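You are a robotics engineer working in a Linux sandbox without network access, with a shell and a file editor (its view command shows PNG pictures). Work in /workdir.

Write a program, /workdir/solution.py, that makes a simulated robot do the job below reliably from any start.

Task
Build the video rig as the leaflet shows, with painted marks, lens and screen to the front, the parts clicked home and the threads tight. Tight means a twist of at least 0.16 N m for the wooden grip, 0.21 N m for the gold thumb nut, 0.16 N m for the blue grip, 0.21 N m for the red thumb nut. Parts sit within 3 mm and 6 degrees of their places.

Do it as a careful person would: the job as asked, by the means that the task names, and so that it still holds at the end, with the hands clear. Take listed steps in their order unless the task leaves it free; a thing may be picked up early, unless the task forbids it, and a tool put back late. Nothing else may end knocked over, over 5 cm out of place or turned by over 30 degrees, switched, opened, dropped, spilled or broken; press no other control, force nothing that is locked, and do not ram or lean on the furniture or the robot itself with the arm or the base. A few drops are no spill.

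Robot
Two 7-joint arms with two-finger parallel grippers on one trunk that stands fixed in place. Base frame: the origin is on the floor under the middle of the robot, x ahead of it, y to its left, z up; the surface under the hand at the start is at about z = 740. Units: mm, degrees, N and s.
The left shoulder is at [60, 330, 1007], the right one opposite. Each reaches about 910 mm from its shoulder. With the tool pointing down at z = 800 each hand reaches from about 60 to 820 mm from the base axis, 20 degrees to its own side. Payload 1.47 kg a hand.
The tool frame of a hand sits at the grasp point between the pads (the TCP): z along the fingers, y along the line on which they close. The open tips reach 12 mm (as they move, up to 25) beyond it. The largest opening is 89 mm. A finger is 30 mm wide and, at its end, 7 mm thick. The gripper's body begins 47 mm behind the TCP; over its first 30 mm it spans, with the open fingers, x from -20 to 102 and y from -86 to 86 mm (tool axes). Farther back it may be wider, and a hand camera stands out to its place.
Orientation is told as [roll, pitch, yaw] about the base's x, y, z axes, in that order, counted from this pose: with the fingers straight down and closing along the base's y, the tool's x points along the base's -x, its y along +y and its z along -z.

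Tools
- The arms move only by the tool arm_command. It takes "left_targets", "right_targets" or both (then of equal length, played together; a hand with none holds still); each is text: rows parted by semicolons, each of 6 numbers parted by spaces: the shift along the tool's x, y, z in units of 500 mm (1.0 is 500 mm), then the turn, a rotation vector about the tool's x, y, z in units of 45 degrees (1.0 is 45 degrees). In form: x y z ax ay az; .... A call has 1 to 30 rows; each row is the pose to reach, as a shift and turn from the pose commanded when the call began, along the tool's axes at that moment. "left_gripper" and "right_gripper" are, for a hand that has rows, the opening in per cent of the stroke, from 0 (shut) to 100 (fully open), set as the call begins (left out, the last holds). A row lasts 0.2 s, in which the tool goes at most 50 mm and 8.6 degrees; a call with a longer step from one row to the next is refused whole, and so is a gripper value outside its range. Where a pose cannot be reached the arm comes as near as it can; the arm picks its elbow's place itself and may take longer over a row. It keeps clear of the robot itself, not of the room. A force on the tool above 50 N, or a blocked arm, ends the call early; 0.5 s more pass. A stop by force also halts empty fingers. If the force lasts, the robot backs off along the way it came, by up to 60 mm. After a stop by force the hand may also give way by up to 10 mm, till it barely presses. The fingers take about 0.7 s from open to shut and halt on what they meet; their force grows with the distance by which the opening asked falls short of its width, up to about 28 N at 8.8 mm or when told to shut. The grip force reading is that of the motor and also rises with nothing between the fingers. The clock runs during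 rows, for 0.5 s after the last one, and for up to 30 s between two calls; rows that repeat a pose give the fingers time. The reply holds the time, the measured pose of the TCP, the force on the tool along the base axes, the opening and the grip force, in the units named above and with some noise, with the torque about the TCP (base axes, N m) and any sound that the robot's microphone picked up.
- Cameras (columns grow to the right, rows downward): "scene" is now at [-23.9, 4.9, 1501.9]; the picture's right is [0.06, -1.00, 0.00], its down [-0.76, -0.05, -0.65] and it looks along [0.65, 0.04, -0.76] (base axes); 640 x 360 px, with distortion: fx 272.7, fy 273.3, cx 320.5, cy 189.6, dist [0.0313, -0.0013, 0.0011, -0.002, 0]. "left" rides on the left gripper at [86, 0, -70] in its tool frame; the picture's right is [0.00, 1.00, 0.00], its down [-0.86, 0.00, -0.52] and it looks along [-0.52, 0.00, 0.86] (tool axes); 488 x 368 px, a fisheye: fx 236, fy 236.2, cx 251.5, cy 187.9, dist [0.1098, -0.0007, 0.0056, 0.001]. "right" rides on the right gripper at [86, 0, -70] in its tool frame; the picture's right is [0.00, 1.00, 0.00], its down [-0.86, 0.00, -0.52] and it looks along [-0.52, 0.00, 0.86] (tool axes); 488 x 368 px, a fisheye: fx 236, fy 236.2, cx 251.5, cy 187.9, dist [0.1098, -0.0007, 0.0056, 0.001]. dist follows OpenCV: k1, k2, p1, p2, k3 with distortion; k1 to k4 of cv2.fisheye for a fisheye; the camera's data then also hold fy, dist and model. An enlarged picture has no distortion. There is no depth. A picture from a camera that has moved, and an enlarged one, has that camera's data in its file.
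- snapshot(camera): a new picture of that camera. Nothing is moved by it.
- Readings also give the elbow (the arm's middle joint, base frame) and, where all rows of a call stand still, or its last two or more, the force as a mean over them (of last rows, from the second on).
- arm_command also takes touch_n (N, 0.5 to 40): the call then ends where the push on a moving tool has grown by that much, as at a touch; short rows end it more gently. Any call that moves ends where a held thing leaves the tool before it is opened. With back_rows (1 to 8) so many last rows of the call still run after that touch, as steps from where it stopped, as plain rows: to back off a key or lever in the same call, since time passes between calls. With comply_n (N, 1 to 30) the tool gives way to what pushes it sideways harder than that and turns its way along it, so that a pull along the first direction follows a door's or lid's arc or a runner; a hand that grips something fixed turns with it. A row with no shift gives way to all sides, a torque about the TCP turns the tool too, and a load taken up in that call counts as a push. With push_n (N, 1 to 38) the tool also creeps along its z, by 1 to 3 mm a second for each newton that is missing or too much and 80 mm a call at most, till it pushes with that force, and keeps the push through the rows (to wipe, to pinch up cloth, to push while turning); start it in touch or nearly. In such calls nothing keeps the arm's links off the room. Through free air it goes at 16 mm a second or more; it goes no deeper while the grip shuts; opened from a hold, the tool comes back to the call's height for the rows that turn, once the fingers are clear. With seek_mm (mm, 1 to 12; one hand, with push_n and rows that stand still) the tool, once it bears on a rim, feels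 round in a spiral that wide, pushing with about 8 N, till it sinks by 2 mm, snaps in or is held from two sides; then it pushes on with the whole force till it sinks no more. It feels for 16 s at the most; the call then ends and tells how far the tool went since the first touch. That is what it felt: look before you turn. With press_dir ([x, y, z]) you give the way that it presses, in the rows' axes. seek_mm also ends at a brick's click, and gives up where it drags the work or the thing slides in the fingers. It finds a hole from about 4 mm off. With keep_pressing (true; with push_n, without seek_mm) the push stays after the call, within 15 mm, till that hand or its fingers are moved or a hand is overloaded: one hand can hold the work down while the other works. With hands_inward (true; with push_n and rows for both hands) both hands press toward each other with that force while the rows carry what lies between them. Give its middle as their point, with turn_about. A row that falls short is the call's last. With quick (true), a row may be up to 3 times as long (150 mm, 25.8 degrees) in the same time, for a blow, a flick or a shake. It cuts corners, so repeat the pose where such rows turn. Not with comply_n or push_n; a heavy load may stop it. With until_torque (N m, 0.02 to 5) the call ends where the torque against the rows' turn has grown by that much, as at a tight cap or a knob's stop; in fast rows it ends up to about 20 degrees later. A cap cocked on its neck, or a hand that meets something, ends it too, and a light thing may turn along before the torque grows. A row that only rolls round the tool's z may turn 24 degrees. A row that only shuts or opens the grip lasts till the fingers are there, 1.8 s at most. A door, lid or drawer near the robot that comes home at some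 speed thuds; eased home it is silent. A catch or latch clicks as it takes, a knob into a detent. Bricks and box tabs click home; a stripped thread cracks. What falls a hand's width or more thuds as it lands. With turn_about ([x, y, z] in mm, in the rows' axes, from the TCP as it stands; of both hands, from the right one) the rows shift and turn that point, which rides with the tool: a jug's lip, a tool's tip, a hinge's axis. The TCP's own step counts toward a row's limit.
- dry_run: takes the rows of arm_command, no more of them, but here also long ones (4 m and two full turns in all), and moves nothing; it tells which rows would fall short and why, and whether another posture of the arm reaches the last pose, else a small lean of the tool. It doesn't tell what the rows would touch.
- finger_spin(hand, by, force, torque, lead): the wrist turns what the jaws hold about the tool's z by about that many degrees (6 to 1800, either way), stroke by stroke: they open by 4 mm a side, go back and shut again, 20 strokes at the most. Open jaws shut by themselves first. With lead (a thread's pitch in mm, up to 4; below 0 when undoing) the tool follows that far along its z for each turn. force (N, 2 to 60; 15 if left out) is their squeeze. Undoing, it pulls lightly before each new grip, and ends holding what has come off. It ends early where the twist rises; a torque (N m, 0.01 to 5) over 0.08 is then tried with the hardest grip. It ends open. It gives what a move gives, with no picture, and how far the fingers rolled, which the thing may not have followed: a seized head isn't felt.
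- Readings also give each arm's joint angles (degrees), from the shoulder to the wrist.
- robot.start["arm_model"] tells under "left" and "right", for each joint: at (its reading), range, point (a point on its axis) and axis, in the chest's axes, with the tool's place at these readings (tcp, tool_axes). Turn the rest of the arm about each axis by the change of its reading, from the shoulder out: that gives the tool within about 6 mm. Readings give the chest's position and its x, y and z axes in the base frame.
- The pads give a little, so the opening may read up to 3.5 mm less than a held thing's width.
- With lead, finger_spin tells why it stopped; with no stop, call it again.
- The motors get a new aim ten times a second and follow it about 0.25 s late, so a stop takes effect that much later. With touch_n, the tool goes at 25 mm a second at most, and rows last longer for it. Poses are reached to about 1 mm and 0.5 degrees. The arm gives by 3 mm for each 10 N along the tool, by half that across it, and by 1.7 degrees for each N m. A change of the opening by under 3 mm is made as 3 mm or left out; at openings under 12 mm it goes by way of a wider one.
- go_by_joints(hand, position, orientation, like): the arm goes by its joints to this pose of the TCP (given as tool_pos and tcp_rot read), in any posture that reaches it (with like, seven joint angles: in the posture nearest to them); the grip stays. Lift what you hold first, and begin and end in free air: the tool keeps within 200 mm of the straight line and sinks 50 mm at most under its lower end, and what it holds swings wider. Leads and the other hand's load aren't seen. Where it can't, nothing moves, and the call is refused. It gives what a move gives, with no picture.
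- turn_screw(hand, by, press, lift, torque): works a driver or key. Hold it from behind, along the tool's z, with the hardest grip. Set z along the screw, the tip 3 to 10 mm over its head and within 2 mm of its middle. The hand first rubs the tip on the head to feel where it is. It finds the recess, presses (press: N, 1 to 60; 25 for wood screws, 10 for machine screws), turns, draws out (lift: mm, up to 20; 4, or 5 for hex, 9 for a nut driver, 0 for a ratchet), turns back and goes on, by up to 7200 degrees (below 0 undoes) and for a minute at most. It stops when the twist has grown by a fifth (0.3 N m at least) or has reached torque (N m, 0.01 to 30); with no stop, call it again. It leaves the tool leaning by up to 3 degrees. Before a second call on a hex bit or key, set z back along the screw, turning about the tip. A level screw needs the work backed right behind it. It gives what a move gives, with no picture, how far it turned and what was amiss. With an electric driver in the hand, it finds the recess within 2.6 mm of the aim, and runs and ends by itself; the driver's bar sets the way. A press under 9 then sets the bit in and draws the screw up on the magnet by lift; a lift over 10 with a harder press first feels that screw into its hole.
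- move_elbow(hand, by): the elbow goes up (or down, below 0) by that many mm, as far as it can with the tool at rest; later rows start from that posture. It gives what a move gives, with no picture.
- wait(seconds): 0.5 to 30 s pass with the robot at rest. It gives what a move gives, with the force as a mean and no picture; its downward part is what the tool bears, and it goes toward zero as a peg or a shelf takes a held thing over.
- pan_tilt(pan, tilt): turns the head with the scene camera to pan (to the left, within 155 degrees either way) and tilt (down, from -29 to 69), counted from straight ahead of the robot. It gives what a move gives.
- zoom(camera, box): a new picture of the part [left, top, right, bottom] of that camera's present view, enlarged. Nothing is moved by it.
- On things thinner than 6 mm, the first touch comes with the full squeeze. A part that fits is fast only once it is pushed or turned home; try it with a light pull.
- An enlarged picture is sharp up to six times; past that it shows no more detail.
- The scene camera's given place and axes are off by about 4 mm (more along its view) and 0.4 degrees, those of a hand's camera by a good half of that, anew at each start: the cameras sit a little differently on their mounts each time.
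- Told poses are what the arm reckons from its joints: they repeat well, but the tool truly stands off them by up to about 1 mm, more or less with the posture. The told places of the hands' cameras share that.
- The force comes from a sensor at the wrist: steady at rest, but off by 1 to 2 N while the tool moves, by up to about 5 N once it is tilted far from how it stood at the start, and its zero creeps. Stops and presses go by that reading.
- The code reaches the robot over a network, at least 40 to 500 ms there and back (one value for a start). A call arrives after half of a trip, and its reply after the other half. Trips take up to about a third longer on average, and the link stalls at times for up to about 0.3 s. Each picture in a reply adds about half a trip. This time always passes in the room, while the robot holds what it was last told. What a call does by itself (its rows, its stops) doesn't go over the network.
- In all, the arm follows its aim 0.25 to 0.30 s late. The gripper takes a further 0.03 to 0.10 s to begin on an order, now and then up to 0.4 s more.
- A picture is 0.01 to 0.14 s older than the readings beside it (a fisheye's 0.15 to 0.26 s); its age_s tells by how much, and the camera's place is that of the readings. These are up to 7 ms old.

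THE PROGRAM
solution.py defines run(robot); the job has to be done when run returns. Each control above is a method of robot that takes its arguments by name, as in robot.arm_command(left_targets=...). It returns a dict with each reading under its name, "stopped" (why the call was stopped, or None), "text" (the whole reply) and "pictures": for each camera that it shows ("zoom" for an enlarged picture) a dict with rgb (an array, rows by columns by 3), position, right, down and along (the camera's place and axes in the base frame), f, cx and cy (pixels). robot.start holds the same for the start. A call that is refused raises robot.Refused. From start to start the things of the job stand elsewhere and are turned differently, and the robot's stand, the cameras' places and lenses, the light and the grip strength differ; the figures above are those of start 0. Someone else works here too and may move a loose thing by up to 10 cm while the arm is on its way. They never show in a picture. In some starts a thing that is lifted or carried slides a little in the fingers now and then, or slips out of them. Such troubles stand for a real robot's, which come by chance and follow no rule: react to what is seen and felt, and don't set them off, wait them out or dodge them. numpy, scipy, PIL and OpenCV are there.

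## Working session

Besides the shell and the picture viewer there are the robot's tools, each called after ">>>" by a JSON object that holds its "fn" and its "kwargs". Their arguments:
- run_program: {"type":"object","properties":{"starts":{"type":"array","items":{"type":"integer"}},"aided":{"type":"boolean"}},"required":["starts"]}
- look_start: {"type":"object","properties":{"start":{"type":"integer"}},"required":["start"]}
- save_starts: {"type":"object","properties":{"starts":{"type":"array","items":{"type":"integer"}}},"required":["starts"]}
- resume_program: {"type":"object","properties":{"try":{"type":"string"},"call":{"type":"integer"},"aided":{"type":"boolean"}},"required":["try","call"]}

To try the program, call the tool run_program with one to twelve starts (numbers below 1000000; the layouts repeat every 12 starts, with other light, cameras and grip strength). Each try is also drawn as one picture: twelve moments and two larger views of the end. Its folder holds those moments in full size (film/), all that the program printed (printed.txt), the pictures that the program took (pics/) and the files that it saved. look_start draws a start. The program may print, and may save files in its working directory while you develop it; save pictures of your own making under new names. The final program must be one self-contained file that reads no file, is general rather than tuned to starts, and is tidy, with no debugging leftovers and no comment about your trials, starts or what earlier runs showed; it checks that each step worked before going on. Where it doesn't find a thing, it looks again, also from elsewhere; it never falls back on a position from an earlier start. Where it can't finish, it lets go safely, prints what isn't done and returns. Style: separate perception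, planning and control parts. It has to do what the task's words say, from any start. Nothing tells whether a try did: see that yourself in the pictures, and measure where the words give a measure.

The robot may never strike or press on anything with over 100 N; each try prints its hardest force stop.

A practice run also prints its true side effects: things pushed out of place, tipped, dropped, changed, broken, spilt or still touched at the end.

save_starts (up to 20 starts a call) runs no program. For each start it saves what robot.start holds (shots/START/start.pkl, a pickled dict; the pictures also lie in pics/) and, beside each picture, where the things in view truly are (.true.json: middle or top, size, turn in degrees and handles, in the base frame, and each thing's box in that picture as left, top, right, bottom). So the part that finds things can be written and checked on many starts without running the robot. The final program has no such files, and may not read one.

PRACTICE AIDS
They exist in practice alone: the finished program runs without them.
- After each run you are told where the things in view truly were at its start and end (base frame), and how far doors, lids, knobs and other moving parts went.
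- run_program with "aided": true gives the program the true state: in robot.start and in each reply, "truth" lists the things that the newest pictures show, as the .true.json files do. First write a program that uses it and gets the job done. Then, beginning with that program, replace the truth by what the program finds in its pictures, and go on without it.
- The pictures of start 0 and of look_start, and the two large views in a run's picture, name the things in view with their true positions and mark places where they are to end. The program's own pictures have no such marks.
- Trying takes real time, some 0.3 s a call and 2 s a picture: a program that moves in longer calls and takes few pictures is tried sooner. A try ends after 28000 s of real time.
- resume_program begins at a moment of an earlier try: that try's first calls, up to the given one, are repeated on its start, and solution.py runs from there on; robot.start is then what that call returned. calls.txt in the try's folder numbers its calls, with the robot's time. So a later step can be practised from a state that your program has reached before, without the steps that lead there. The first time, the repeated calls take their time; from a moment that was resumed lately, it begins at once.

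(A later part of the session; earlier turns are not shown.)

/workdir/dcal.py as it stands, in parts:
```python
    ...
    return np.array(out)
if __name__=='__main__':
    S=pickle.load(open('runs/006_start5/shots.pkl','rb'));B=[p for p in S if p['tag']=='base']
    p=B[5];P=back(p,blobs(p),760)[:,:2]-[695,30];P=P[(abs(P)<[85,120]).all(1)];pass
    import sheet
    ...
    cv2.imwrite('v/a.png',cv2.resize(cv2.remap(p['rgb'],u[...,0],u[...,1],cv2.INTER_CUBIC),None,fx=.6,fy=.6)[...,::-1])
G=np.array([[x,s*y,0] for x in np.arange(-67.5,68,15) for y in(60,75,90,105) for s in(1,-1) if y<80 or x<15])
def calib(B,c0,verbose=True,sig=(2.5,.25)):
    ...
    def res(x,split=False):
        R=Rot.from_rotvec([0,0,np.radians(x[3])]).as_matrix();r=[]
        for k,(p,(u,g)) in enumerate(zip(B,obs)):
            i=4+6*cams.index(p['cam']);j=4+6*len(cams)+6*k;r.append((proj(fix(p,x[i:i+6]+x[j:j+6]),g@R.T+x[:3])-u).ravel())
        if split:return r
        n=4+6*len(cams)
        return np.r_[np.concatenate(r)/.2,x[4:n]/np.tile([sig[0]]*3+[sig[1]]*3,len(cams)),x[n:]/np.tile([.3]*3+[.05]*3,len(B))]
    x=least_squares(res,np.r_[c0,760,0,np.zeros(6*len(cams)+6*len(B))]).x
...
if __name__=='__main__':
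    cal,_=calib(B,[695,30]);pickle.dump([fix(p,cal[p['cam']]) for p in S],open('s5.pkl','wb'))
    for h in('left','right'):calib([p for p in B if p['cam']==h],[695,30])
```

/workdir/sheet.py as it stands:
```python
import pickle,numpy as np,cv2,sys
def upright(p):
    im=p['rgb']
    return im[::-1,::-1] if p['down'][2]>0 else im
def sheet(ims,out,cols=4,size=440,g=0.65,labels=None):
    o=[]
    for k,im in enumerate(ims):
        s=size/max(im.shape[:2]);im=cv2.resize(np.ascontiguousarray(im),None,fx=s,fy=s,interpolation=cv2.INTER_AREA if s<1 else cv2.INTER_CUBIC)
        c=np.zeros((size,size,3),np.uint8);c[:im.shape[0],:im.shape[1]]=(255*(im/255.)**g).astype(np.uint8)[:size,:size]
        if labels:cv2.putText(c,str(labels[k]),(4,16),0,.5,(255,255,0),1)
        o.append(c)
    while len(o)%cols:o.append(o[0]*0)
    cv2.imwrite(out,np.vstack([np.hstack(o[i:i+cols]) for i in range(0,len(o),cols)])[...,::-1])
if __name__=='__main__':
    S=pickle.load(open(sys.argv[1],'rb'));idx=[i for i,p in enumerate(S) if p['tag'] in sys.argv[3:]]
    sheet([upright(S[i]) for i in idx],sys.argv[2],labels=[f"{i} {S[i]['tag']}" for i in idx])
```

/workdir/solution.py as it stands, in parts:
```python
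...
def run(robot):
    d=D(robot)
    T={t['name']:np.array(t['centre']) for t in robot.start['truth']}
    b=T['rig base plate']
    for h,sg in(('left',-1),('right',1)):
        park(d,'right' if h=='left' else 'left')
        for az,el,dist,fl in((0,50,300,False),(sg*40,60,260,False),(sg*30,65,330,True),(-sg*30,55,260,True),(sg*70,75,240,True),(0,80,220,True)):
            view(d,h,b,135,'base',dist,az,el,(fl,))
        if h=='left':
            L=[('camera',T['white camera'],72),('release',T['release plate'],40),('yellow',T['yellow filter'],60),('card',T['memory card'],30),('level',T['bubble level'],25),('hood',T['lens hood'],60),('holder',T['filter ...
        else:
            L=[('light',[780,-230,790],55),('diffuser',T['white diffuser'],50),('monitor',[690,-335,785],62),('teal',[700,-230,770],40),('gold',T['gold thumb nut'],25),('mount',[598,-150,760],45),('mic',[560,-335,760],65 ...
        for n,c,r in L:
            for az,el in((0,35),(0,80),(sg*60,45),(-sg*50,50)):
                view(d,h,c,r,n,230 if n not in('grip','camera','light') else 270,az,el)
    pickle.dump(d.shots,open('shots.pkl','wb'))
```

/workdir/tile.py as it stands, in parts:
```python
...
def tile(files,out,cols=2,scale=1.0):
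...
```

```bash
cd /workdir
cat > src/a_common.py <<'E'
"""Builds the video rig of the leaflet with two arms.

The file has five parts: geometry and part models, perception, planning, control, and the job itself.
Units are mm, N and degrees; a pose is a 4 x 4 matrix. Every part's own frame is the base frame as the
part sits in the finished rig: the front is -x, and z = 0 is its lowest face.
"""
import itertools
import os

os.environ.setdefault("OPENBLAS_NUM_THREADS", "1")

import cv2
import numpy as np
from scipy.optimize import least_squares
from scipy.spatial import ConvexHull
from scipy.spatial.transform import Rotation

cv2.setNumThreads(1)

X, Y, Z = np.eye(3)
HANDS = ("left", "right")


class Trouble(Exception):
    """A step did not work out; the caller may look again and retry."""


# ======================================================================================================
# Geometry
# ======================================================================================================

def unit(v):
    v = np.asarray(v, float)
    return v / np.maximum(np.linalg.norm(v, axis=-1, keepdims=True), 1e-12)


def rot(vector):
    """Rotation matrices from rotation vectors in degrees."""
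    return Rotation.from_rotvec(np.array(vector, float), degrees=True).as_matrix()


def rotvec(R):
    return Rotation.from_matrix(R).as_rotvec(degrees=True)


def pose(p=(0, 0, 0), R=np.eye(3)):
    p, R = np.asarray(p, float), np.asarray(R, float)
    T = np.zeros(np.broadcast_shapes(p.shape[:-1], R.shape[:-2]) + (4, 4))
    T[..., :3, :3], T[..., :3, 3], T[..., 3, 3] = R, p, 1
    return T


def inv(T):
    R = np.swapaxes(T[..., :3, :3], -1, -2)
    return pose(-(R @ T[..., :3, 3:])[..., 0], R)


def apply(T, points):
    return np.asarray(points) @ np.swapaxes(T[..., :3, :3], -1, -2) + (T[:3, 3] if T.ndim == 2 else T[..., None, :3, 3])


def shifted(T, by):
    return pose(by) @ T


def turned(T, vector, about):
    """The pose turned by a rotation vector (base axes) about a point."""
    R = rot(vector)
    return pose(about - (R @ np.asarray(about)[..., None])[..., 0], R) @ T


def gap(A, B):
    """Distance and angle between two poses."""
    cosine = (np.einsum("...ij,...ij", A[..., :3, :3], B[..., :3, :3]) - 1) / 2
    return np.linalg.norm(A[..., :3, 3] - B[..., :3, 3], axis=-1), np.degrees(np.arccos(np.clip(cosine, -1, 1)))


def angle(a, b):
    return np.degrees(np.arccos(np.clip(np.sum(unit(a) * unit(b), -1), -1, 1)))


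def aligning(a, b):
    """The smallest rotation vector that takes direction a to direction b."""
    axis = np.cross(unit(a), unit(b))
    if np.linalg.norm(axis) < 1e-6:
        axis = np.cross(a, np.eye(3)[np.argmin(np.abs(a))])
    return unit(axis) * angle(a, b)


def between(A, B, shares):
    shares = np.asarray(shares, float)[:, None]
    return pose(A[:3, 3] + shares * (B[:3, 3] - A[:3, 3]), A[:3, :3] @ rot(shares * rotvec(A[:3, :3].T @ B[:3, :3])))


def box(xs, ys, zs, colour):
    return [(np.array(list(itertools.product(xs, ys, zs)), float), colour)]


def span(size, middle=0.0):
    return middle - size / 2, middle + size / 2


def barrel(axis, middle, rings, colour, sides=24):
    """A convex body of revolution; rings are (place along the axis, radius)."""
    a = np.arange(sides) * 2 * np.pi / sides
    points = [np.insert(np.c_[np.cos(a), np.sin(a)] * r + middle, axis, s, axis=1) for s, r in rings]
    return [(np.vstack(points), colour)]


def socket(xs, ys, zs, hole_x, hole_y, chamfer, colour):
    """Four walls round a rectangular hole with a chamfered mouth."""
    walls = []
    corners = [(0, 0), (0, 1), (1, 1), (1, 0)]
    for pair in zip(corners, corners[1:] + corners[:1]):
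        points = []
        for i, j in pair:
            wide = hole_x[i] + chamfer * (2 * i - 1), hole_y[j] + chamfer * (2 * j - 1)
            points += [(xs[i], ys[j], zs[0]), (xs[i], ys[j], zs[1]), (*wide, zs[1]),
                       (hole_x[i], hole_y[j], zs[1] - chamfer), (hole_x[i], hole_y[j], zs[0])]
        walls.append((np.array(points, float), colour))
    return walls


class Shape:
    """A union of convex pieces. A flat piece is a painted patch; the colour None stands for any."""

    def __init__(self, pieces, pitch=1.5):
        self.vertices = np.vstack([v for v, _ in pieces])
        self.colours = [c for _, c in pieces]
        planes, edges, self.solid, first = [], [], [], 0
        for index, (v, _) in enumerate(pieces):
            flat = np.linalg.svd(v - v.mean(0), compute_uv=False)[2] < 1e-6
            own_planes, own_edges = self._patch(v) if flat else self._hull(v)
            planes.append(own_planes)
            edges += [(a + first, b + first, index, m, n) for a, b, m, n in own_edges]
            self.solid.append(not flat)
            first += len(v)
        self.solid = np.array(self.solid)
        self.planes = np.vstack(planes).astype(np.float32)
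        self.starts = np.cumsum([0] + [len(p) for p in planes[:-1]])
        self.low, self.high = self.vertices.min(0), self.vertices.max(0)
        self.middle = (self.low + self.high) / 2
        self.radius = np.linalg.norm(self.vertices - self.middle, axis=1).max()
        self._sample_edges(edges, pitch)

    @staticmethod
    def _hull(v):
        hull = ConvexHull(v)
        normals = hull.equations[:, :3]
        edges = []
        for i, j in zip(*np.nonzero(hull.neighbors > np.arange(len(normals))[:, None])):
            other = hull.neighbors[i, j]
            if normals[i] @ normals[other] < 0.9995:
                edges.append((*np.delete(hull.simplices[i], j), normals[i], normals[other]))
        return hull.equations[np.unique(hull.equations.round(3) + 0.0, axis=0, return_index=True)[1]], edges

    @staticmethod
    def _patch(v):
        axes = np.linalg.svd(v - v.mean(0))[2]
        hull = ConvexHull(v @ axes[:2].T)
        level = v[0] @ axes[2]
        planes = np.vstack([np.c_[hull.equations[:, :2] @ axes[:2], hull.equations[:, 2]],
                            [*axes[2], -level - 0.1], [*-axes[2], level - 0.1]])
        return planes, [(a, b, axes[2], -axes[2]) for a, b in hull.simplices]

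    def _sample_edges(self, edges, pitch):
        a, b, piece, m, n = (np.array(column) for column in zip(*edges))
        length = np.linalg.norm(self.vertices[b] - self.vertices[a], axis=1)
        counts = np.maximum(1, np.round(length / pitch)).astype(int)
        k = np.repeat(np.arange(len(a)), counts)
        share = np.concatenate([(np.arange(c) + 0.5) / c for c in counts])
        a, b, piece, m, n = a[k], b[k], piece[k], m[k], n[k]
        points = self.vertices[a] + share[:, None] * (self.vertices[b] - self.vertices[a])
        along = unit(self.vertices[b] - self.vertices[a])
        turns = (np.arange(16) + 0.5) * np.pi / 8
        ring = np.cos(turns)[:, None, None] * m + np.sin(turns)[:, None, None] * np.cross(along, m)
        inside = (self.depths((points + 0.25 * ring).reshape(-1, 3)) < 1e-3).reshape(16, len(points), -1)
        inside &= self.solid
        filled = inside.any(2).sum(0)
        colours = np.array([str(c) for c in self.colours])
        two_tone = (inside.any(0) & (colours != colours[piece][:, None])).any(1)
        sharp = (np.sum(m * n, 1) < 0.85) & ((np.abs(filled - 8) > 1) | two_tone) | ~self.solid[piece]
        keep = (filled < 15) & (sharp | (np.sum(m * n, 1) >= 0.85) & (filled <= 8))
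        self.edge_ends, self.edge_share = np.c_[a, b][keep], share[keep]
        self.edge_points, self.edge_along, self.edge_piece = points[keep], along[keep], piece[keep]
        self.edge_faces, self.edge_sharp = np.stack([m, n], 1)[keep], sharp[keep]

    def depths(self, points):
        """How far each point is outside each piece (a lower bound; negative inside)."""
        heights = np.asarray(points, np.float32) @ self.planes[:, :3].T + self.planes[:, 3]
        return np.maximum.reduceat(heights, self.starts, axis=1)

    def distance(self, points):
        return self.depths(points)[:, self.solid].min(1)

    def cast(self, origins, directions):
        """Where each ray enters each piece, in lengths of its direction; inf if it misses."""
        heights = np.atleast_2d(origins).astype(np.float32) @ self.planes[:, :3].T + self.planes[:, 3]
        slopes = np.atleast_2d(directions).astype(np.float32) @ self.planes[:, :3].T
        slopes[slopes == 0] = 1e-9
        t = -heights / slopes
        entry = np.maximum.reduceat(np.where(slopes < 0, t, np.float32(-np.inf)), self.starts, axis=1)
        leave = np.minimum.reduceat(np.where(slopes > 0, t, np.float32(np.inf)), self.starts, axis=1)
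        return np.where((entry < leave) & (leave > 0), entry, np.inf)

    def hides(self, points, eye):
        """Which points this shape hides from the eye."""
        rays = unit(eye - points)
        offset = self.middle - points
        ahead = np.sum(offset * rays, 1)
        near = (np.sum(offset ** 2, 1) - ahead ** 2 < self.radius ** 2) & (ahead > -self.radius)
        hidden = np.zeros(len(points), bool)
        if near.any():
            entry = self.cast(points[near] + 0.6 * rays[near], rays[near])[:, self.solid].min(1)
            hidden[near] = entry < np.linalg.norm(eye - points[near], axis=1)
        return hidden

    def visible_edges(self, eye):
        """Indices of the edge samples that make a line in a picture taken from the eye."""
        facing = np.einsum("nkj,nj->nk", self.edge_faces, eye - self.edge_points) > 0
        index = np.nonzero(np.where(self.edge_sharp, facing.any(1), facing[:, 0] != facing[:, 1]))[0]
        lifted = self.edge_points[index] + 0.1 * self.edge_faces[index].sum(1)
        return index[~self.hides(lifted, eye)]
E
cat > dmodel.py <<'E'
import sys,pickle
exec(open('/workdir/src/a_common.py').read())
np.set_printoptions(precision=2,suppress=True,linewidth=170)
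import sheet
def CT(p):return pose(p['position'],Rotation.from_matrix(np.c_[p['right'],p['down'],p['along']]).as_matrix())
def pj(p,P):
    q=apply(inv(CT(p)),P);return q[:,:2]/q[:,2:]*p['f']+[p['cx'],p['cy']],q[:,2]
def search(p,u,n,R):
    if 'im' not in p:p['im']=cv2.GaussianBlur(np.sqrt(p['rgb'].astype(np.float32)),(0,0),.8)
    t=np.c_[-n[:,1],n[:,0]];s=np.arange(-R-2,R+3,dtype=float);prof=0
    for k in(-2,0,2):
        m=(u[:,None]+s[:,None]*n[:,None]+k*t[:,None]).astype(np.float32);prof=prof+cv2.remap(p['im'],m[...,0],m[...,1],cv2.INTER_LINEAR,borderMode=cv2.BORDER_REPLICATE)/3
    g=np.linalg.norm(prof[:,2:]-prof[:,:-2],axis=2);s=s[1:-1]
    pk=(g[:,1:-1]>=g[:,2:])&(g[:,1:-1]>g[:,:-2]);sc=pk*np.minimum(g[:,1:-1],1.5)*np.exp(-.5*(s[1:-1]/(R*.6))**2);j=sc.argmax(1)+1;i=np.arange(len(u))
    a,b,c=g[i,j-1],g[i,j],g[i,j+1];return s[j]+np.clip(.5*(a-c)/np.minimum(a-2*b+c,-1e-6),-1,1),np.clip((b-.15)/.6,0,1)*(sc.max(1)>0)
def fit(build,par,groups,fixed=(),ranges=(3,3,2,2,1.5,1,1,.7,.7),out=None,pp=(3,3,.3,.3,.3,5),views=None):
    """groups: list of [pose, pics]"""
    names=[k for k in par if k not in fixed];par=dict(par);p0=dict(par);T0=[g[0].copy() for g in groups]
    for rg in ranges:
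        sh=Shape(build(**par));V=sh.vertices;dV=[(np.vstack([v for v,_ in build(**dict(par,**{k:par[k]+.01}))])-V)/.01 for k in names]
        nv=sum(len(g[1]) for g in groups);N=len(names)+6*len(groups)+2*nv;A=[];r=[];W=[];vi=0
        for gi,(T,pics) in enumerate(groups):
            for p in pics:
                idx=sh.visible_edges(apply(inv(T),p['position']));P=apply(T,sh.edge_points[idx]);u,z=pj(p,P);ok=(u>5).all(1)&(u<np.array(p['rgb'].shape[1::-1])-6).all(1);idx,P,u,z=idx[ok],P[ok],u[ok],z[ok]
                d=sh.edge_along[idx]@T[:3,:3].T;N3=unit(np.cross(P-p['position'],d));n=unit(N3@CT(p)[:3,:2]);mm=z/p['f']
                o,w=search(p,u,n,int(np.ceil(rg/mm.mean())));J=np.zeros((len(u),N));e=sh.edge_ends[idx];t=sh.edge_share[idx][:,None]
                for k,D in enumerate(dV):J[:,k]=(((D[e[:,0]]*(1-t)+D[e[:,1]]*t)@T[:3,:3].T)*N3).sum(1)
                j=len(names)+6*gi;J[:,j:j+3]=N3;J[:,j+3:j+6]=np.radians(np.cross(P-T[:3,3],N3));j=len(names)+6*len(groups)+2*vi;J[:,j:j+2]=n;vi+=1
                A.append(J);r.append(o*mm);W.append(w)
        A=np.vstack(A);r=np.concatenate(r);W=np.concatenate(W);x=np.zeros(N)
        sig=np.r_[np.full(len(names),1.5),np.tile(pp,len(groups)),np.full(2*nv,.1)];pr=np.r_[[p0[k]-par[k] for k in names],np.concatenate([np.r_[a[:3,3]-g[0][:3,3],rotvec(a[:3,:3]@g[0][:3,:3].T)] for a,g in zip(T0,groups)]),np.zeros(2*nv)]
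        for it in range(6):
            w=W/(1+((r-A@x)/(rg*.35))**2)/.5**2;Hm=(A.T*w)@A+np.diag(1/sig**2);x=np.linalg.solve(Hm,A.T@(w*r)+pr/sig**2)
        for k,n_ in enumerate(names):par[n_]+=x[k]
        for gi,g in enumerate(groups):j=len(names)+6*gi;g[0]=shifted(turned(g[0],x[j+3:j+6],g[0][:3,3]),x[j:j+3])
    sd=np.sqrt(np.diag(np.linalg.inv(Hm)))
    print(' '.join(f"{k}={par[k]:.1f}{'?' if s>.35 else ''}" for k,s in zip(names,sd)),'| res %.2f'%np.median(abs(r-A@x)[W>0]))
    for g in groups:print('   pose',g[0][:3,3],rotvec(g[0][:3,:3]))
    sh=Shape(build(**par));ims=[]
    for T,pics in groups:
        for p in pics:ims.append(draw(p,[(sh,T)]))
    return par,ims
def draw(p,things):
    im=p['rgb'].copy()
    for sh,T in things:
        idx=sh.visible_edges(apply(inv(T),p['position']));u,_=pj(p,apply(T,sh.edge_points[idx]))
        for a in np.round(u).astype(int):
            if 0<=a[0]<im.shape[1] and 0<=a[1]<im.shape[0]:im[a[1]:a[1]+2,a[0]:a[0]+2]=(255,0,255)
    return im[::-1,::-1] if p['down'][2]>0 else im
E
python3 - <<'E'
import re
s=open('/workdir/dcal.py').read()
s=s.replace("np.arange(-67.5,68,15)","np.arange(-70,68,15)").replace("x[n:]/np.tile([.3]*3+[.05]*3,len(B))]","x[n:]/np.tile([.3]*3+[.05]*3,len(B)),(x[:3]-np.r_[c0,760.2])/.1]")
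s=s[:s.index("if __name__")]+s[s.index("G=np.array"):]
s=s.replace("    cal,_=calib","    S=pickle.load(open('runs/006_start5/shots.pkl','rb'));B=[p for p in S if p['tag']=='base']\n    cal,_=calib").replace("    for h in('left','right'):calib([p for p in B if p['cam']==h],[695,30])\n","")
open('/workdir/dcal.py','w').write(s)
E
python3 dcal.py | head -14
cat > fit1.py <<'E'
from dmodel import *
S=pickle.load(open('s5.pkl','rb'));tag=lambda t:[p for p in S if p['tag']==t]
def base(t,fx,fw,fd,wall,h,c,rx,rw,rd,sx,sy,sr,sh,rh):
    o=box(span(170),span(240),(0,t),'steel')
    for x,w,d,hh in((fx,fw,fd,h),(rx,rw,rd,rh)):o+=socket(span(d+2*wall,x),span(w+2*wall),(t,t+hh),span(d,x),span(w),c,'black')
    for s in(1,-1):o+=barrel(2,(sx,s*sy),[(t,sr),(t+sh,sr)],None)
    return o
def release(w,d,h,bw,bd,bh,mw,m0,m1,p0,p1,pd):
    return box(span(d),span(w),(0,h),'red')+box(span(bd),span(bw),(h,bh),None)+box([-d/2-.3],span(mw),(m0,m1),'white')+box(span(pd),(p0,p1),[h+.1],'black')+box(span(pd),(-p0,-p1),[h+.1],'black')
def camera(w,d,h,by0,by1,bd,bx,cy0,cy1,cd,cx,c,pw,pt,px0,px1,pxt0,pxt1,ph,sw,si,sh,sx,lr,lz,ll,gy0,gy1,gx,gz0,gz1):
    o=socket(span(d),(0,w/2),(20,h),span(bd,bx),(by0,by1),c,'white')+socket(span(d),(-w/2,0),(20,h),span(cd,cx),(cy0,cy1),c,'white')+box(span(d),span(w),(4,20),'white')+box(span(d),span(w),(0,4),'black')
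    o+=[(np.vstack([box((px0,px1),span(pw),[h],0)[0][0],box((pxt0,pxt1),span(pt),[ph],0)[0][0]]),'white')]
    o+=socket(span(sw,sx),span(sw),(ph,sh),span(si,sx),span(si),c,None)+barrel(0,(0,lz),[(-d/2,lr),(ll,lr)],'black')+box((gx,-d/2),(gy0,gy1),(gz0,gz1),'black')
    return o
def filt(w,t,h,tw,th,r,z):
    return box(span(t),span(w),(0,h),'y')+box(span(t),span(tw),(h,th),'y')+barrel(0,(0,z),[(-t/2-.05,r)],None)
def stand(w,d,h):return box(span(d),span(w),(0,h),'wood')
def card(w,t,h,sw,sd,sh):return box(span(t),span(w),(0,h),'b')+stand(sw,sd,sh)
def level(w,z,h,r,f):return box(span(w),span(w),(z,h),'g')+box(span(f),span(f),(0,z),'k')+barrel(2,(0,0),[(h+.05,r)],None)
def bar(l,w,h,sy,so,si,sh,c,hy,hr,m0,m1,mx):
    o=box(span(w),span(l),(0,h),'s')
    for y in(-sy,0,sy):o+=socket(span(so),span(so,y),(h,sh),span(si),span(si,y),c,'k')
    for s in(1,-1):o+=barrel(2,(0,s*hy),[(h+.05,hr)],None)+box((-w/2,mx),(s*m0,s*m1),[h+.1],'r')
    return o
I=[]
def go(n,b,par,T,pics,**k):
    print(n,end=': ');par,ims=fit(b,par,[[T,pics]],**k);I.extend([ims[0],ims[2]])
if __name__=='__main__':
    go('base',base,dict(t=12,fx=-48,fw=77,fd=53,wall=4,h=5,c=1,rx=47,rw=57,rd=43,sx=47,sy=100,sr=3,sh=13,rh=5),pose([695,30,748]),tag('base'),pp=(.1,.1,.1,.1,.1,.1))
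    go('release',release,dict(w=56,d=42,h=14,bw=20,bd=14,bh=19,mw=16,m0=7,m1=12,p0=15,p1=25,pd=34),pose([600,200,748]),tag('release'))
    go('camera',camera,dict(w=112,d=38,h=66,by0=21.5,by1=52,bd=15.5,bx=4,cy0=-50,cy1=-26,cd=2.5,cx=4,c=.6,pw=36,pt=28,px0=-22,px1=19,pxt0=-15,pxt1=18,ph=81,sw=19,si=14,sh=86,sx=2,lr=25,lz=36,ll=-65,gy0=31,gy1=55,gx=-37,gz0=4,gz1=60),pose([693,255,748]),tag('camera'))
    go('yellow',lambda sw,sd,sh,**k:filt(**k)+stand(sw,sd,sh),dict(w=64,t=5,h=74,tw=26,th=92,r=25,z=42,sw=74,sd=15,sh=16),pose([780,380,748]),tag('yellow'))
    go('card',card,dict(w=24,t=2.2,h=32,sw=35,sd=13,sh=12),pose([540,280,748]),tag('card'))
    go('level',level,dict(w=21,z=6,h=22,r=6,f=14),pose([450,386,740],rot([0,0,52])),tag('level'))
    go('bar',bar,dict(l=360,w=28,h=10,sy=162,so=24,si=15,sh=23,c=1,hy=100,hr=5,m0=20,m1=75,mx=-6),pose([525,30,748]),tag('bar'),pp=(1,.1,.3,.3,.3,.2))
    go('orange',lambda w,t,h:box(span(h),span(w),(0,t),'o'),dict(w=30,t=15,h=44),pose([581,318,748],rot([0,0,-30])),tag('orange'))
    sheet.sheet(I,'v/a.png',size=420)
E
python3 fit1.py
```

```text
plate [695.15  30.16 760.32   0.  ]
[[ 0.73  0.5  -0.83  0.04  0.26 -0.12]
 [ 0.79  1.84 -4.63  0.04  0.16  0.05]]
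[[-0.29 -0.56 -0.23  0.03 -0.04 -0.  ]
 [-0.55 -0.6  -0.01  0.02 -0.06 -0.01]
 [ 0.46  0.37  0.32 -0.04  0.05  0.  ]
 [-0.12  0.33 -0.33 -0.01  0.01 -0.04]
 [ 0.41  0.02  0.29  0.03  0.04  0.05]
 [ 0.09  0.44 -0.06 -0.03  0.01 -0.01]
 [-0.44  0.06  0.22  0.04 -0.04 -0.  ]
 [ 0.29 -0.25  0.07 -0.01  0.    0.01]
 [-0.53  0.18 -0.06 -0.02  0.01  0.01]
 [ 0.69  0.34 -0.01 -0.01  0.02 -0.01]
 [ 0.01 -0.3  -0.28  0.    0.01  0.  ]]
base: t=10.1 fx=-49.1 fw=77.3 fd=53.1 wall=3.9 h=1.4 c=-0.1 rx=45.8 rw=57.5 rd=43.3 sx=46.5 sy=100.4 sr=1.9 sh=3.5 rh=0.8 | res 0.31
   pose [696.08  30.56 747.83] [ 0.02  0.09 -0.  ]
release: w=55.3 d=41.4 h=13.5 bw=19.6 bd=13.8 bh=18.2 mw=16.2 m0=6.1 m1=10.9 p0=15.1 p1=24.9 pd=33.9 | res 0.08
   pose [600.96 200.52 748.07] [0.18 0.23 0.1 ]
camera: w=111.7 d=39.8 h=64.3 by0=21.5 by1=52.5 bd=16.0 bx=4.0 cy0=-50.5 cy1=-25.8 cd=3.4 cx=3.9 c=0.0 pw=36.8 pt=27.4 px0=-22.8 px1=20.6 pxt0=-10.0 pxt1=21.6 ph=78.9 sw=19.5 si=15.0 sh=83.9 sx=0.6 lr=25.0 lz=33.6 ll=-61.1 gy0=31.1 gy1=55.0 gx=-31.9 gz0=-0.8 gz1=57.9 | res 0.16
   pose [691.21 255.6  748.85] [ 0.06 -0.23  0.1 ]
yellow: w=63.4 t=4.7 h=73.1 tw=25.4 th=91.0 r=25.3 z=39.5 sw=77.4 sd=18.4 sh=15.2 | res 0.09
   pose [780.82 380.68 748.03] [-0.01  0.02 -0.  ]
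card: w=23.7 t=2.1 h=31.5 sw=36.2 sd=14.7 sh=11.3 | res 0.07
   pose [540.93 280.66 747.84] [-0.06  0.04 -0.07]
level: w=20.5 z=5.9 h=21.6 r=6.1 f=11.4? | res 0.11
   pose [451.27 386.65 740.15] [-0.   -0.01 51.74]
bar: l=361.2 w=28.1 h=9.2 sy=160.7 so=22.0 si=14.9 sh=22.1 c=-0.0 hy=97.7 hr=5.0 m0=21.7? m1=75.5 mx=-6.3 | res 0.12
   pose [526.52  30.   748.18] [-0.03 -0.19  0.08]
orange: w=29.6 t=13.7 h=43.7 | res 0.09
   pose [581.96 318.7  748.54] [  0.03  -0.09 -30.21]
```

View /workdir/v/a.png

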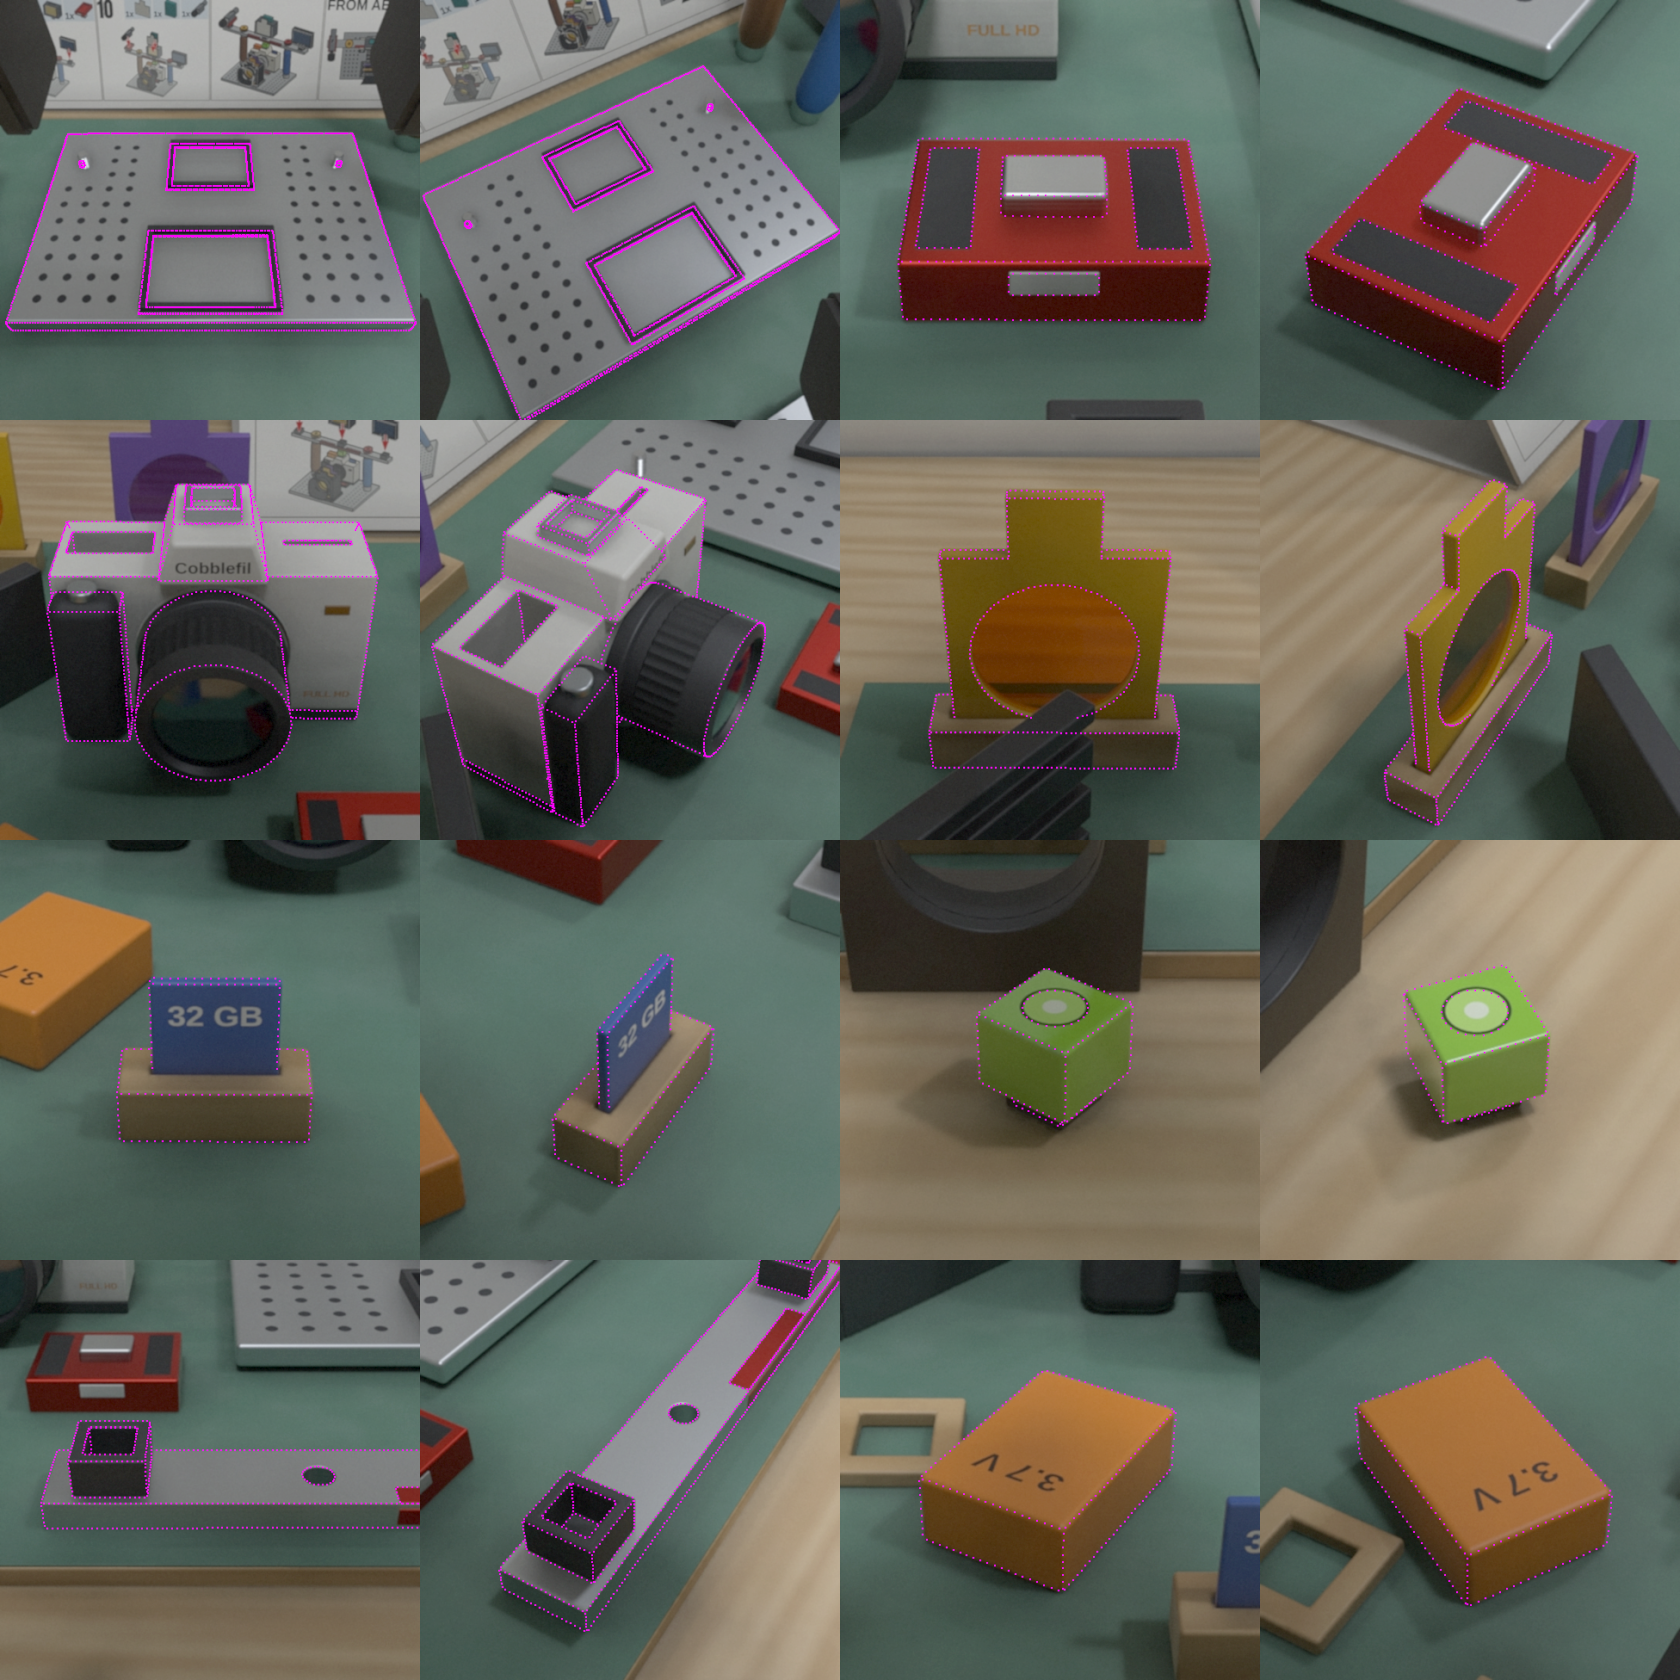

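```bash
cd /workdir; cat > fit2.py <<'E'
from fit1 import *
def light(w,d,z0,z1,bw,bd,bx,rd,lip,slot,fw,fz,pw,p0,p1,gw):
    o=socket(span(d),span(w),(z0+8,z1),span(bd,bx),span(bw),.3,'g')+box(span(d),span(w),(z0,z0+8),'g')+box((-d/2-rd,-d/2),span(w),(z0,fz),'g')
    for s in(1,-1):o+=box((-d/2-slot,-d/2),(s*gw/2,s*w/2),(fz,z1),'g')+box((-d/2-rd,-d/2-slot),(s*lip/2,s*w/2),(fz,z1),'g')
    return o+box([-d/2-.3],span(pw),(p0,p1),'w')+box(span(14),span(14),(0,z0),None)+stand(fw,fw,10)
def monitor(w,d,z0,z1,sw,s0,s1,fw,fh,f):
    return box(span(d),span(w),(z0,z1),'g')+box([-d/2-.3],span(sw),(s0,s1),'b')+box(span(f),span(f),(0,z0),None)+stand(fw,fw,fh)
def mount(l,w,z0,z1,il,iw,zf,f,c):
    return socket(span(l),span(w),(zf,z1),span(il),span(iw),c,'r')+box(span(l),span(w),(z0,zf),'r')+box(span(f),span(f),(0,z0),None)
def mic(l,w,h,az,tr,tl,nr,h0,h1,hr,sx,sl,sw,hc):
    return box(span(l),span(w),(0,h),'g')+barrel(0,(0,az),[(l/2,tr),(tl,tr)],'g')+barrel(0,(0,az),[(h0,nr),(-l/2,nr)],'k')+barrel(0,(0,az),[(h1,hr-8),(h1+2,hr-3.5),(h1+7,hr),(h0-hc,hr),(h0,hr-hc)],'k')+box(span(sl,sx),span(sw),[h+.3],'k')
def nut(r,h,hr):return barrel(2,(0,0),[(0,r),(h,r)],'y')+barrel(2,(0,0),[(h+.05,hr)],'k')
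def grip(r0,z0,r,z1,r1,z2,sr,z3,c):return barrel(2,(0,0),[(0,r0),(z0,r0)],None)+barrel(2,(0,0),[(z0,r0+.5),(z0+c,r),(z1-c,r),(z1,r1+.5)],'b')+barrel(2,(0,0),[(z1,r1),(z2,r1)],None)+barrel(2,(0,0),[(z2,sr),(z3,sr)],None)
def holder(w,d,h,fl,wall,rib,s0,s1,s2,sw,m):
    o=box(span(d),span(w),(0,fl),'k');e=[-d/2,s0-sw/2,s0+sw/2,s1-sw/2,s1+sw/2,s2-sw/2,s2+sw/2,d/2]
    for s in(1,-1):
        o+=box(span(d),(s*wall,s*w/2),(fl,h),'k')
        for k in range(4):o+=box(e[2*k:2*k+2],(s*rib,s*wall),(fl,h),'k')
    return o+box((-d/2,-d/2+3),span(2*rib),(fl,m),'y')
def hood(w,t,h,tw,th,r,z,nr,nx,fx,fy,fz,e):
    a=np.arange(32)*np.pi/16;c,s=np.cos(a),np.sin(a);k=(abs(c)**e+abs(s)**e)**(-1/e)
    return box(span(t),span(w),(0,h),'k')+box(span(t),span(tw),(h,th),'k')+barrel(0,(0,z),[(t/2+.05,r)],None)+barrel(0,(0,z),[(nx,nr),(-t/2,nr)],'k')+[(np.vstack([np.c_[0*a+nx,nr*c,z+nr*s],np.c_[0*a+fx,fy*k*c,z+fz*k*s]]),'k')]
def at(p,u,z):
    d=CT(p)[:3,:3]@[(u[0]-p['cx'])/p['f'],(u[1]-p['cy'])/p['f'],1];return p['position']+d*(z-p['position'][2])/d[2]
def sp(i,x,y,z):
    p=S[i];u=np.array([x%440,y%440])*488/440
    return at(p,487-u if p['down'][2]>0 else u,z)
if __name__=='__main__':
    c=sp(48,677,222,812);print(c)
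    go('light',light,dict(w=76,d=33,z0=14,z1=64,bw=41,bd=16,bx=4,rd=9,lip=61,slot=5,fw=27,fz=17,pw=64,p0=19,p1=62,gw=67),pose([c[0],c[1],748]),tag('light'),pp=(3,3,.1,.3,.3,5))
    c=sp(56,695,590,826);print(c)
    go('monitor',monitor,dict(w=96,d=18,z0=16,z1=78,sw=86,s0=21,s1=74,fw=27,fh=10,f=14),pose([c[0],c[1],748]),tag('monitor'),pp=(3,3,.1,.3,.3,5))
    c=sp(67,645,1098,772);e=sp(67,578,969,772)-sp(67,713,1225,772);print(c)
    go('mount',mount,dict(l=57,w=29,z0=14,z1=24,il=50,iw=22,zf=18,f=14,c=.5),pose([c[0],c[1],748],rot([0,0,np.degrees(np.arctan2(e[1],e[0]))])),tag('mount'),pp=(3,3,.1,.3,.3,5))
    c=sp(71,646,1528,776);e=sp(71,726,1518,776)-sp(71,566,1537,776);print(c)
    go('mic',mic,dict(l=48,w=20,h=28,az=17,tr=10,tl=52,nr=7,h0=-33,h1=-63,hr=15,sx=9,sl=10,sw=6,hc=3),pose([c[0],c[1],748],rot([0,0,np.degrees(np.arctan2(e[1],e[0]))])),tag('mic'),pp=(3,3,.1,.3,.3,5))
    go('diffuser',lambda w,t,h,tw,th,sw,sd,sh:box(span(t),span(w),(0,h),'y')+box(span(t),span(tw),(h,th),'y')+stand(sw,sd,sh),dict(w=66,t=4,h=44,tw=24,th=62,sw=80,sd=17,sh=14),pose([780,-345,748]),tag('diffuser'))
    go('teal',lambda w,t,h:box(span(t),span(w),(0,h),'o'),dict(w=40,t=15,h=48),pose([700,-235,748]),tag('teal'),ranges=(8,8,6,4,3,2,1,1))
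    go('gold',nut,dict(r=14.5,h=15,hr=4),pose([644,-231,748]),tag('gold'))
    go('grip',grip,dict(r0=13,z0=20,r=15,z1=115,r1=12,z2=122,sr=3.5,z3=146,c=10),pose([705,-140,748]),tag('grip'),pp=(3,3,.1,.3,.3,.01))
    R=rot([0,0,138])@rot([0,-90,0]);R=R if (R@Z)[1]<0 else rot([0,0,180])@R
    go('holder',holder,dict(w=76,d=52,h=78,fl=8,wall=33,rib=28,s0=-19,s1=-2,s2=14,sw=6.5,m=14),pose(np.array([694,374,774])-R@[0,0,39],R),tag('holder'),ranges=(2,2,1.5,1.5,1,1,.7))
    R=rot([0,0,180])@rot([0,7,0])
    go('hood',hood,dict(w=66,t=5,h=74,tw=26,th=86,r=23,z=42,nr=25,nx=-11,fx=-38,fy=34,fz=30,e=4),pose(np.array([505,399,785])-R@[-18,0,43],R),tag('hood'),pp=(3,3,3,5,5,5),ranges=(5,4,3,3,2,2,1,1))
    sheet.sheet(I,'v/a.png',size=400,cols=5)
E
python3 fit2.py
```

```text
[ 773.84 -234.96  812.  ]
light: w=75.2 d=33.5 z0=18.4 z1=67.6 bw=40.9 bd=15.7 bx=4.0 rd=8.5 lip=60.0 slot=5.4 fw=28.0 fz=21.2 pw=61.3 p0=21.3 p1=63.1 gw=62.8 | res 0.13
   pose [ 773.28 -234.52  748.07] [ 0.03 -0.33 -0.01]
[ 698.57 -345.01  826.  ]
monitor: w=86.3 d=15.8 z0=18.6 z1=74.8 sw=86.1 s0=19.0 s1=70.3 fw=27.2 fh=11.2 f=13.4 | res 0.14
   pose [ 699.81 -344.61  748.  ] [ 0.1   0.1  -0.04]
[ 597.37 -146.9   772.  ]
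mount: l=57.0 w=31.7 z0=18.2 z1=22.4 il=49.7 iw=22.0 zf=22.0 f=13.4 c=0.4 | res 0.11
   pose [ 597.16 -147.15  748.04] [ 0.78  0.07 27.69]
[ 561.69 -330.75  776.  ]
mic: l=49.0 w=20.5 h=25.4 az=16.9 tr=10.4 tl=50.7 nr=7.0 h0=-33.5 h1=-63.1 hr=14.9 sx=9.3 sl=10.2 sw=6.4 hc=3.6 | res 0.22
   pose [ 562.43 -331.14  747.93] [ -1.52  -0.81 -82.35]
diffuser: w=64.9 t=3.9 h=44.9 tw=23.4 th=60.9 sw=78.8 sd=17.3 sh=13.2 | res 0.09
   pose [ 780.08 -344.58  748.39] [-0.01 -0.14  0.04]
teal: w=39.3 t=14.1 h=47.3 | res 0.11
   pose [ 694.6  -234.52  748.12] [ 0.02  0.11 -0.16]
gold: r=15.0 h=14.2 hr=4.3 | res 0.22
   pose [ 643.54 -230.42  748.36] [ 0.19 -0.15  0.15]
grip: r0=12.2 z0=17.0 r=14.9 z1=118.9 r1=12.5 z2=124.9 sr=3.0 z3=145.8 c=10.3? | res 0.09
   pose [ 704.42 -139.44  748.01] [0.05 0.   0.  ]
holder: w=75.7 d=50.9 h=76.9 fl=7.8 wall=32.2 rib=27.9 s0=-18.8 s1=-1.1 s2=16.1 sw=4.2 m=15.6 | res 0.12
   pose [665.72 400.42 773.77] [103.08 -39.21 103.02]
hood: w=63.6 t=4.8 h=73.5 tw=25.5 th=85.4 r=23.3 z=39.8 nr=25.7 nx=-12.0 fx=-38.0 fy=36.0 fz=36.1 e=3.6 | res 0.09
   pose [493.53 399.43 740.  ] [-11.17  -0.05 179.46]
```

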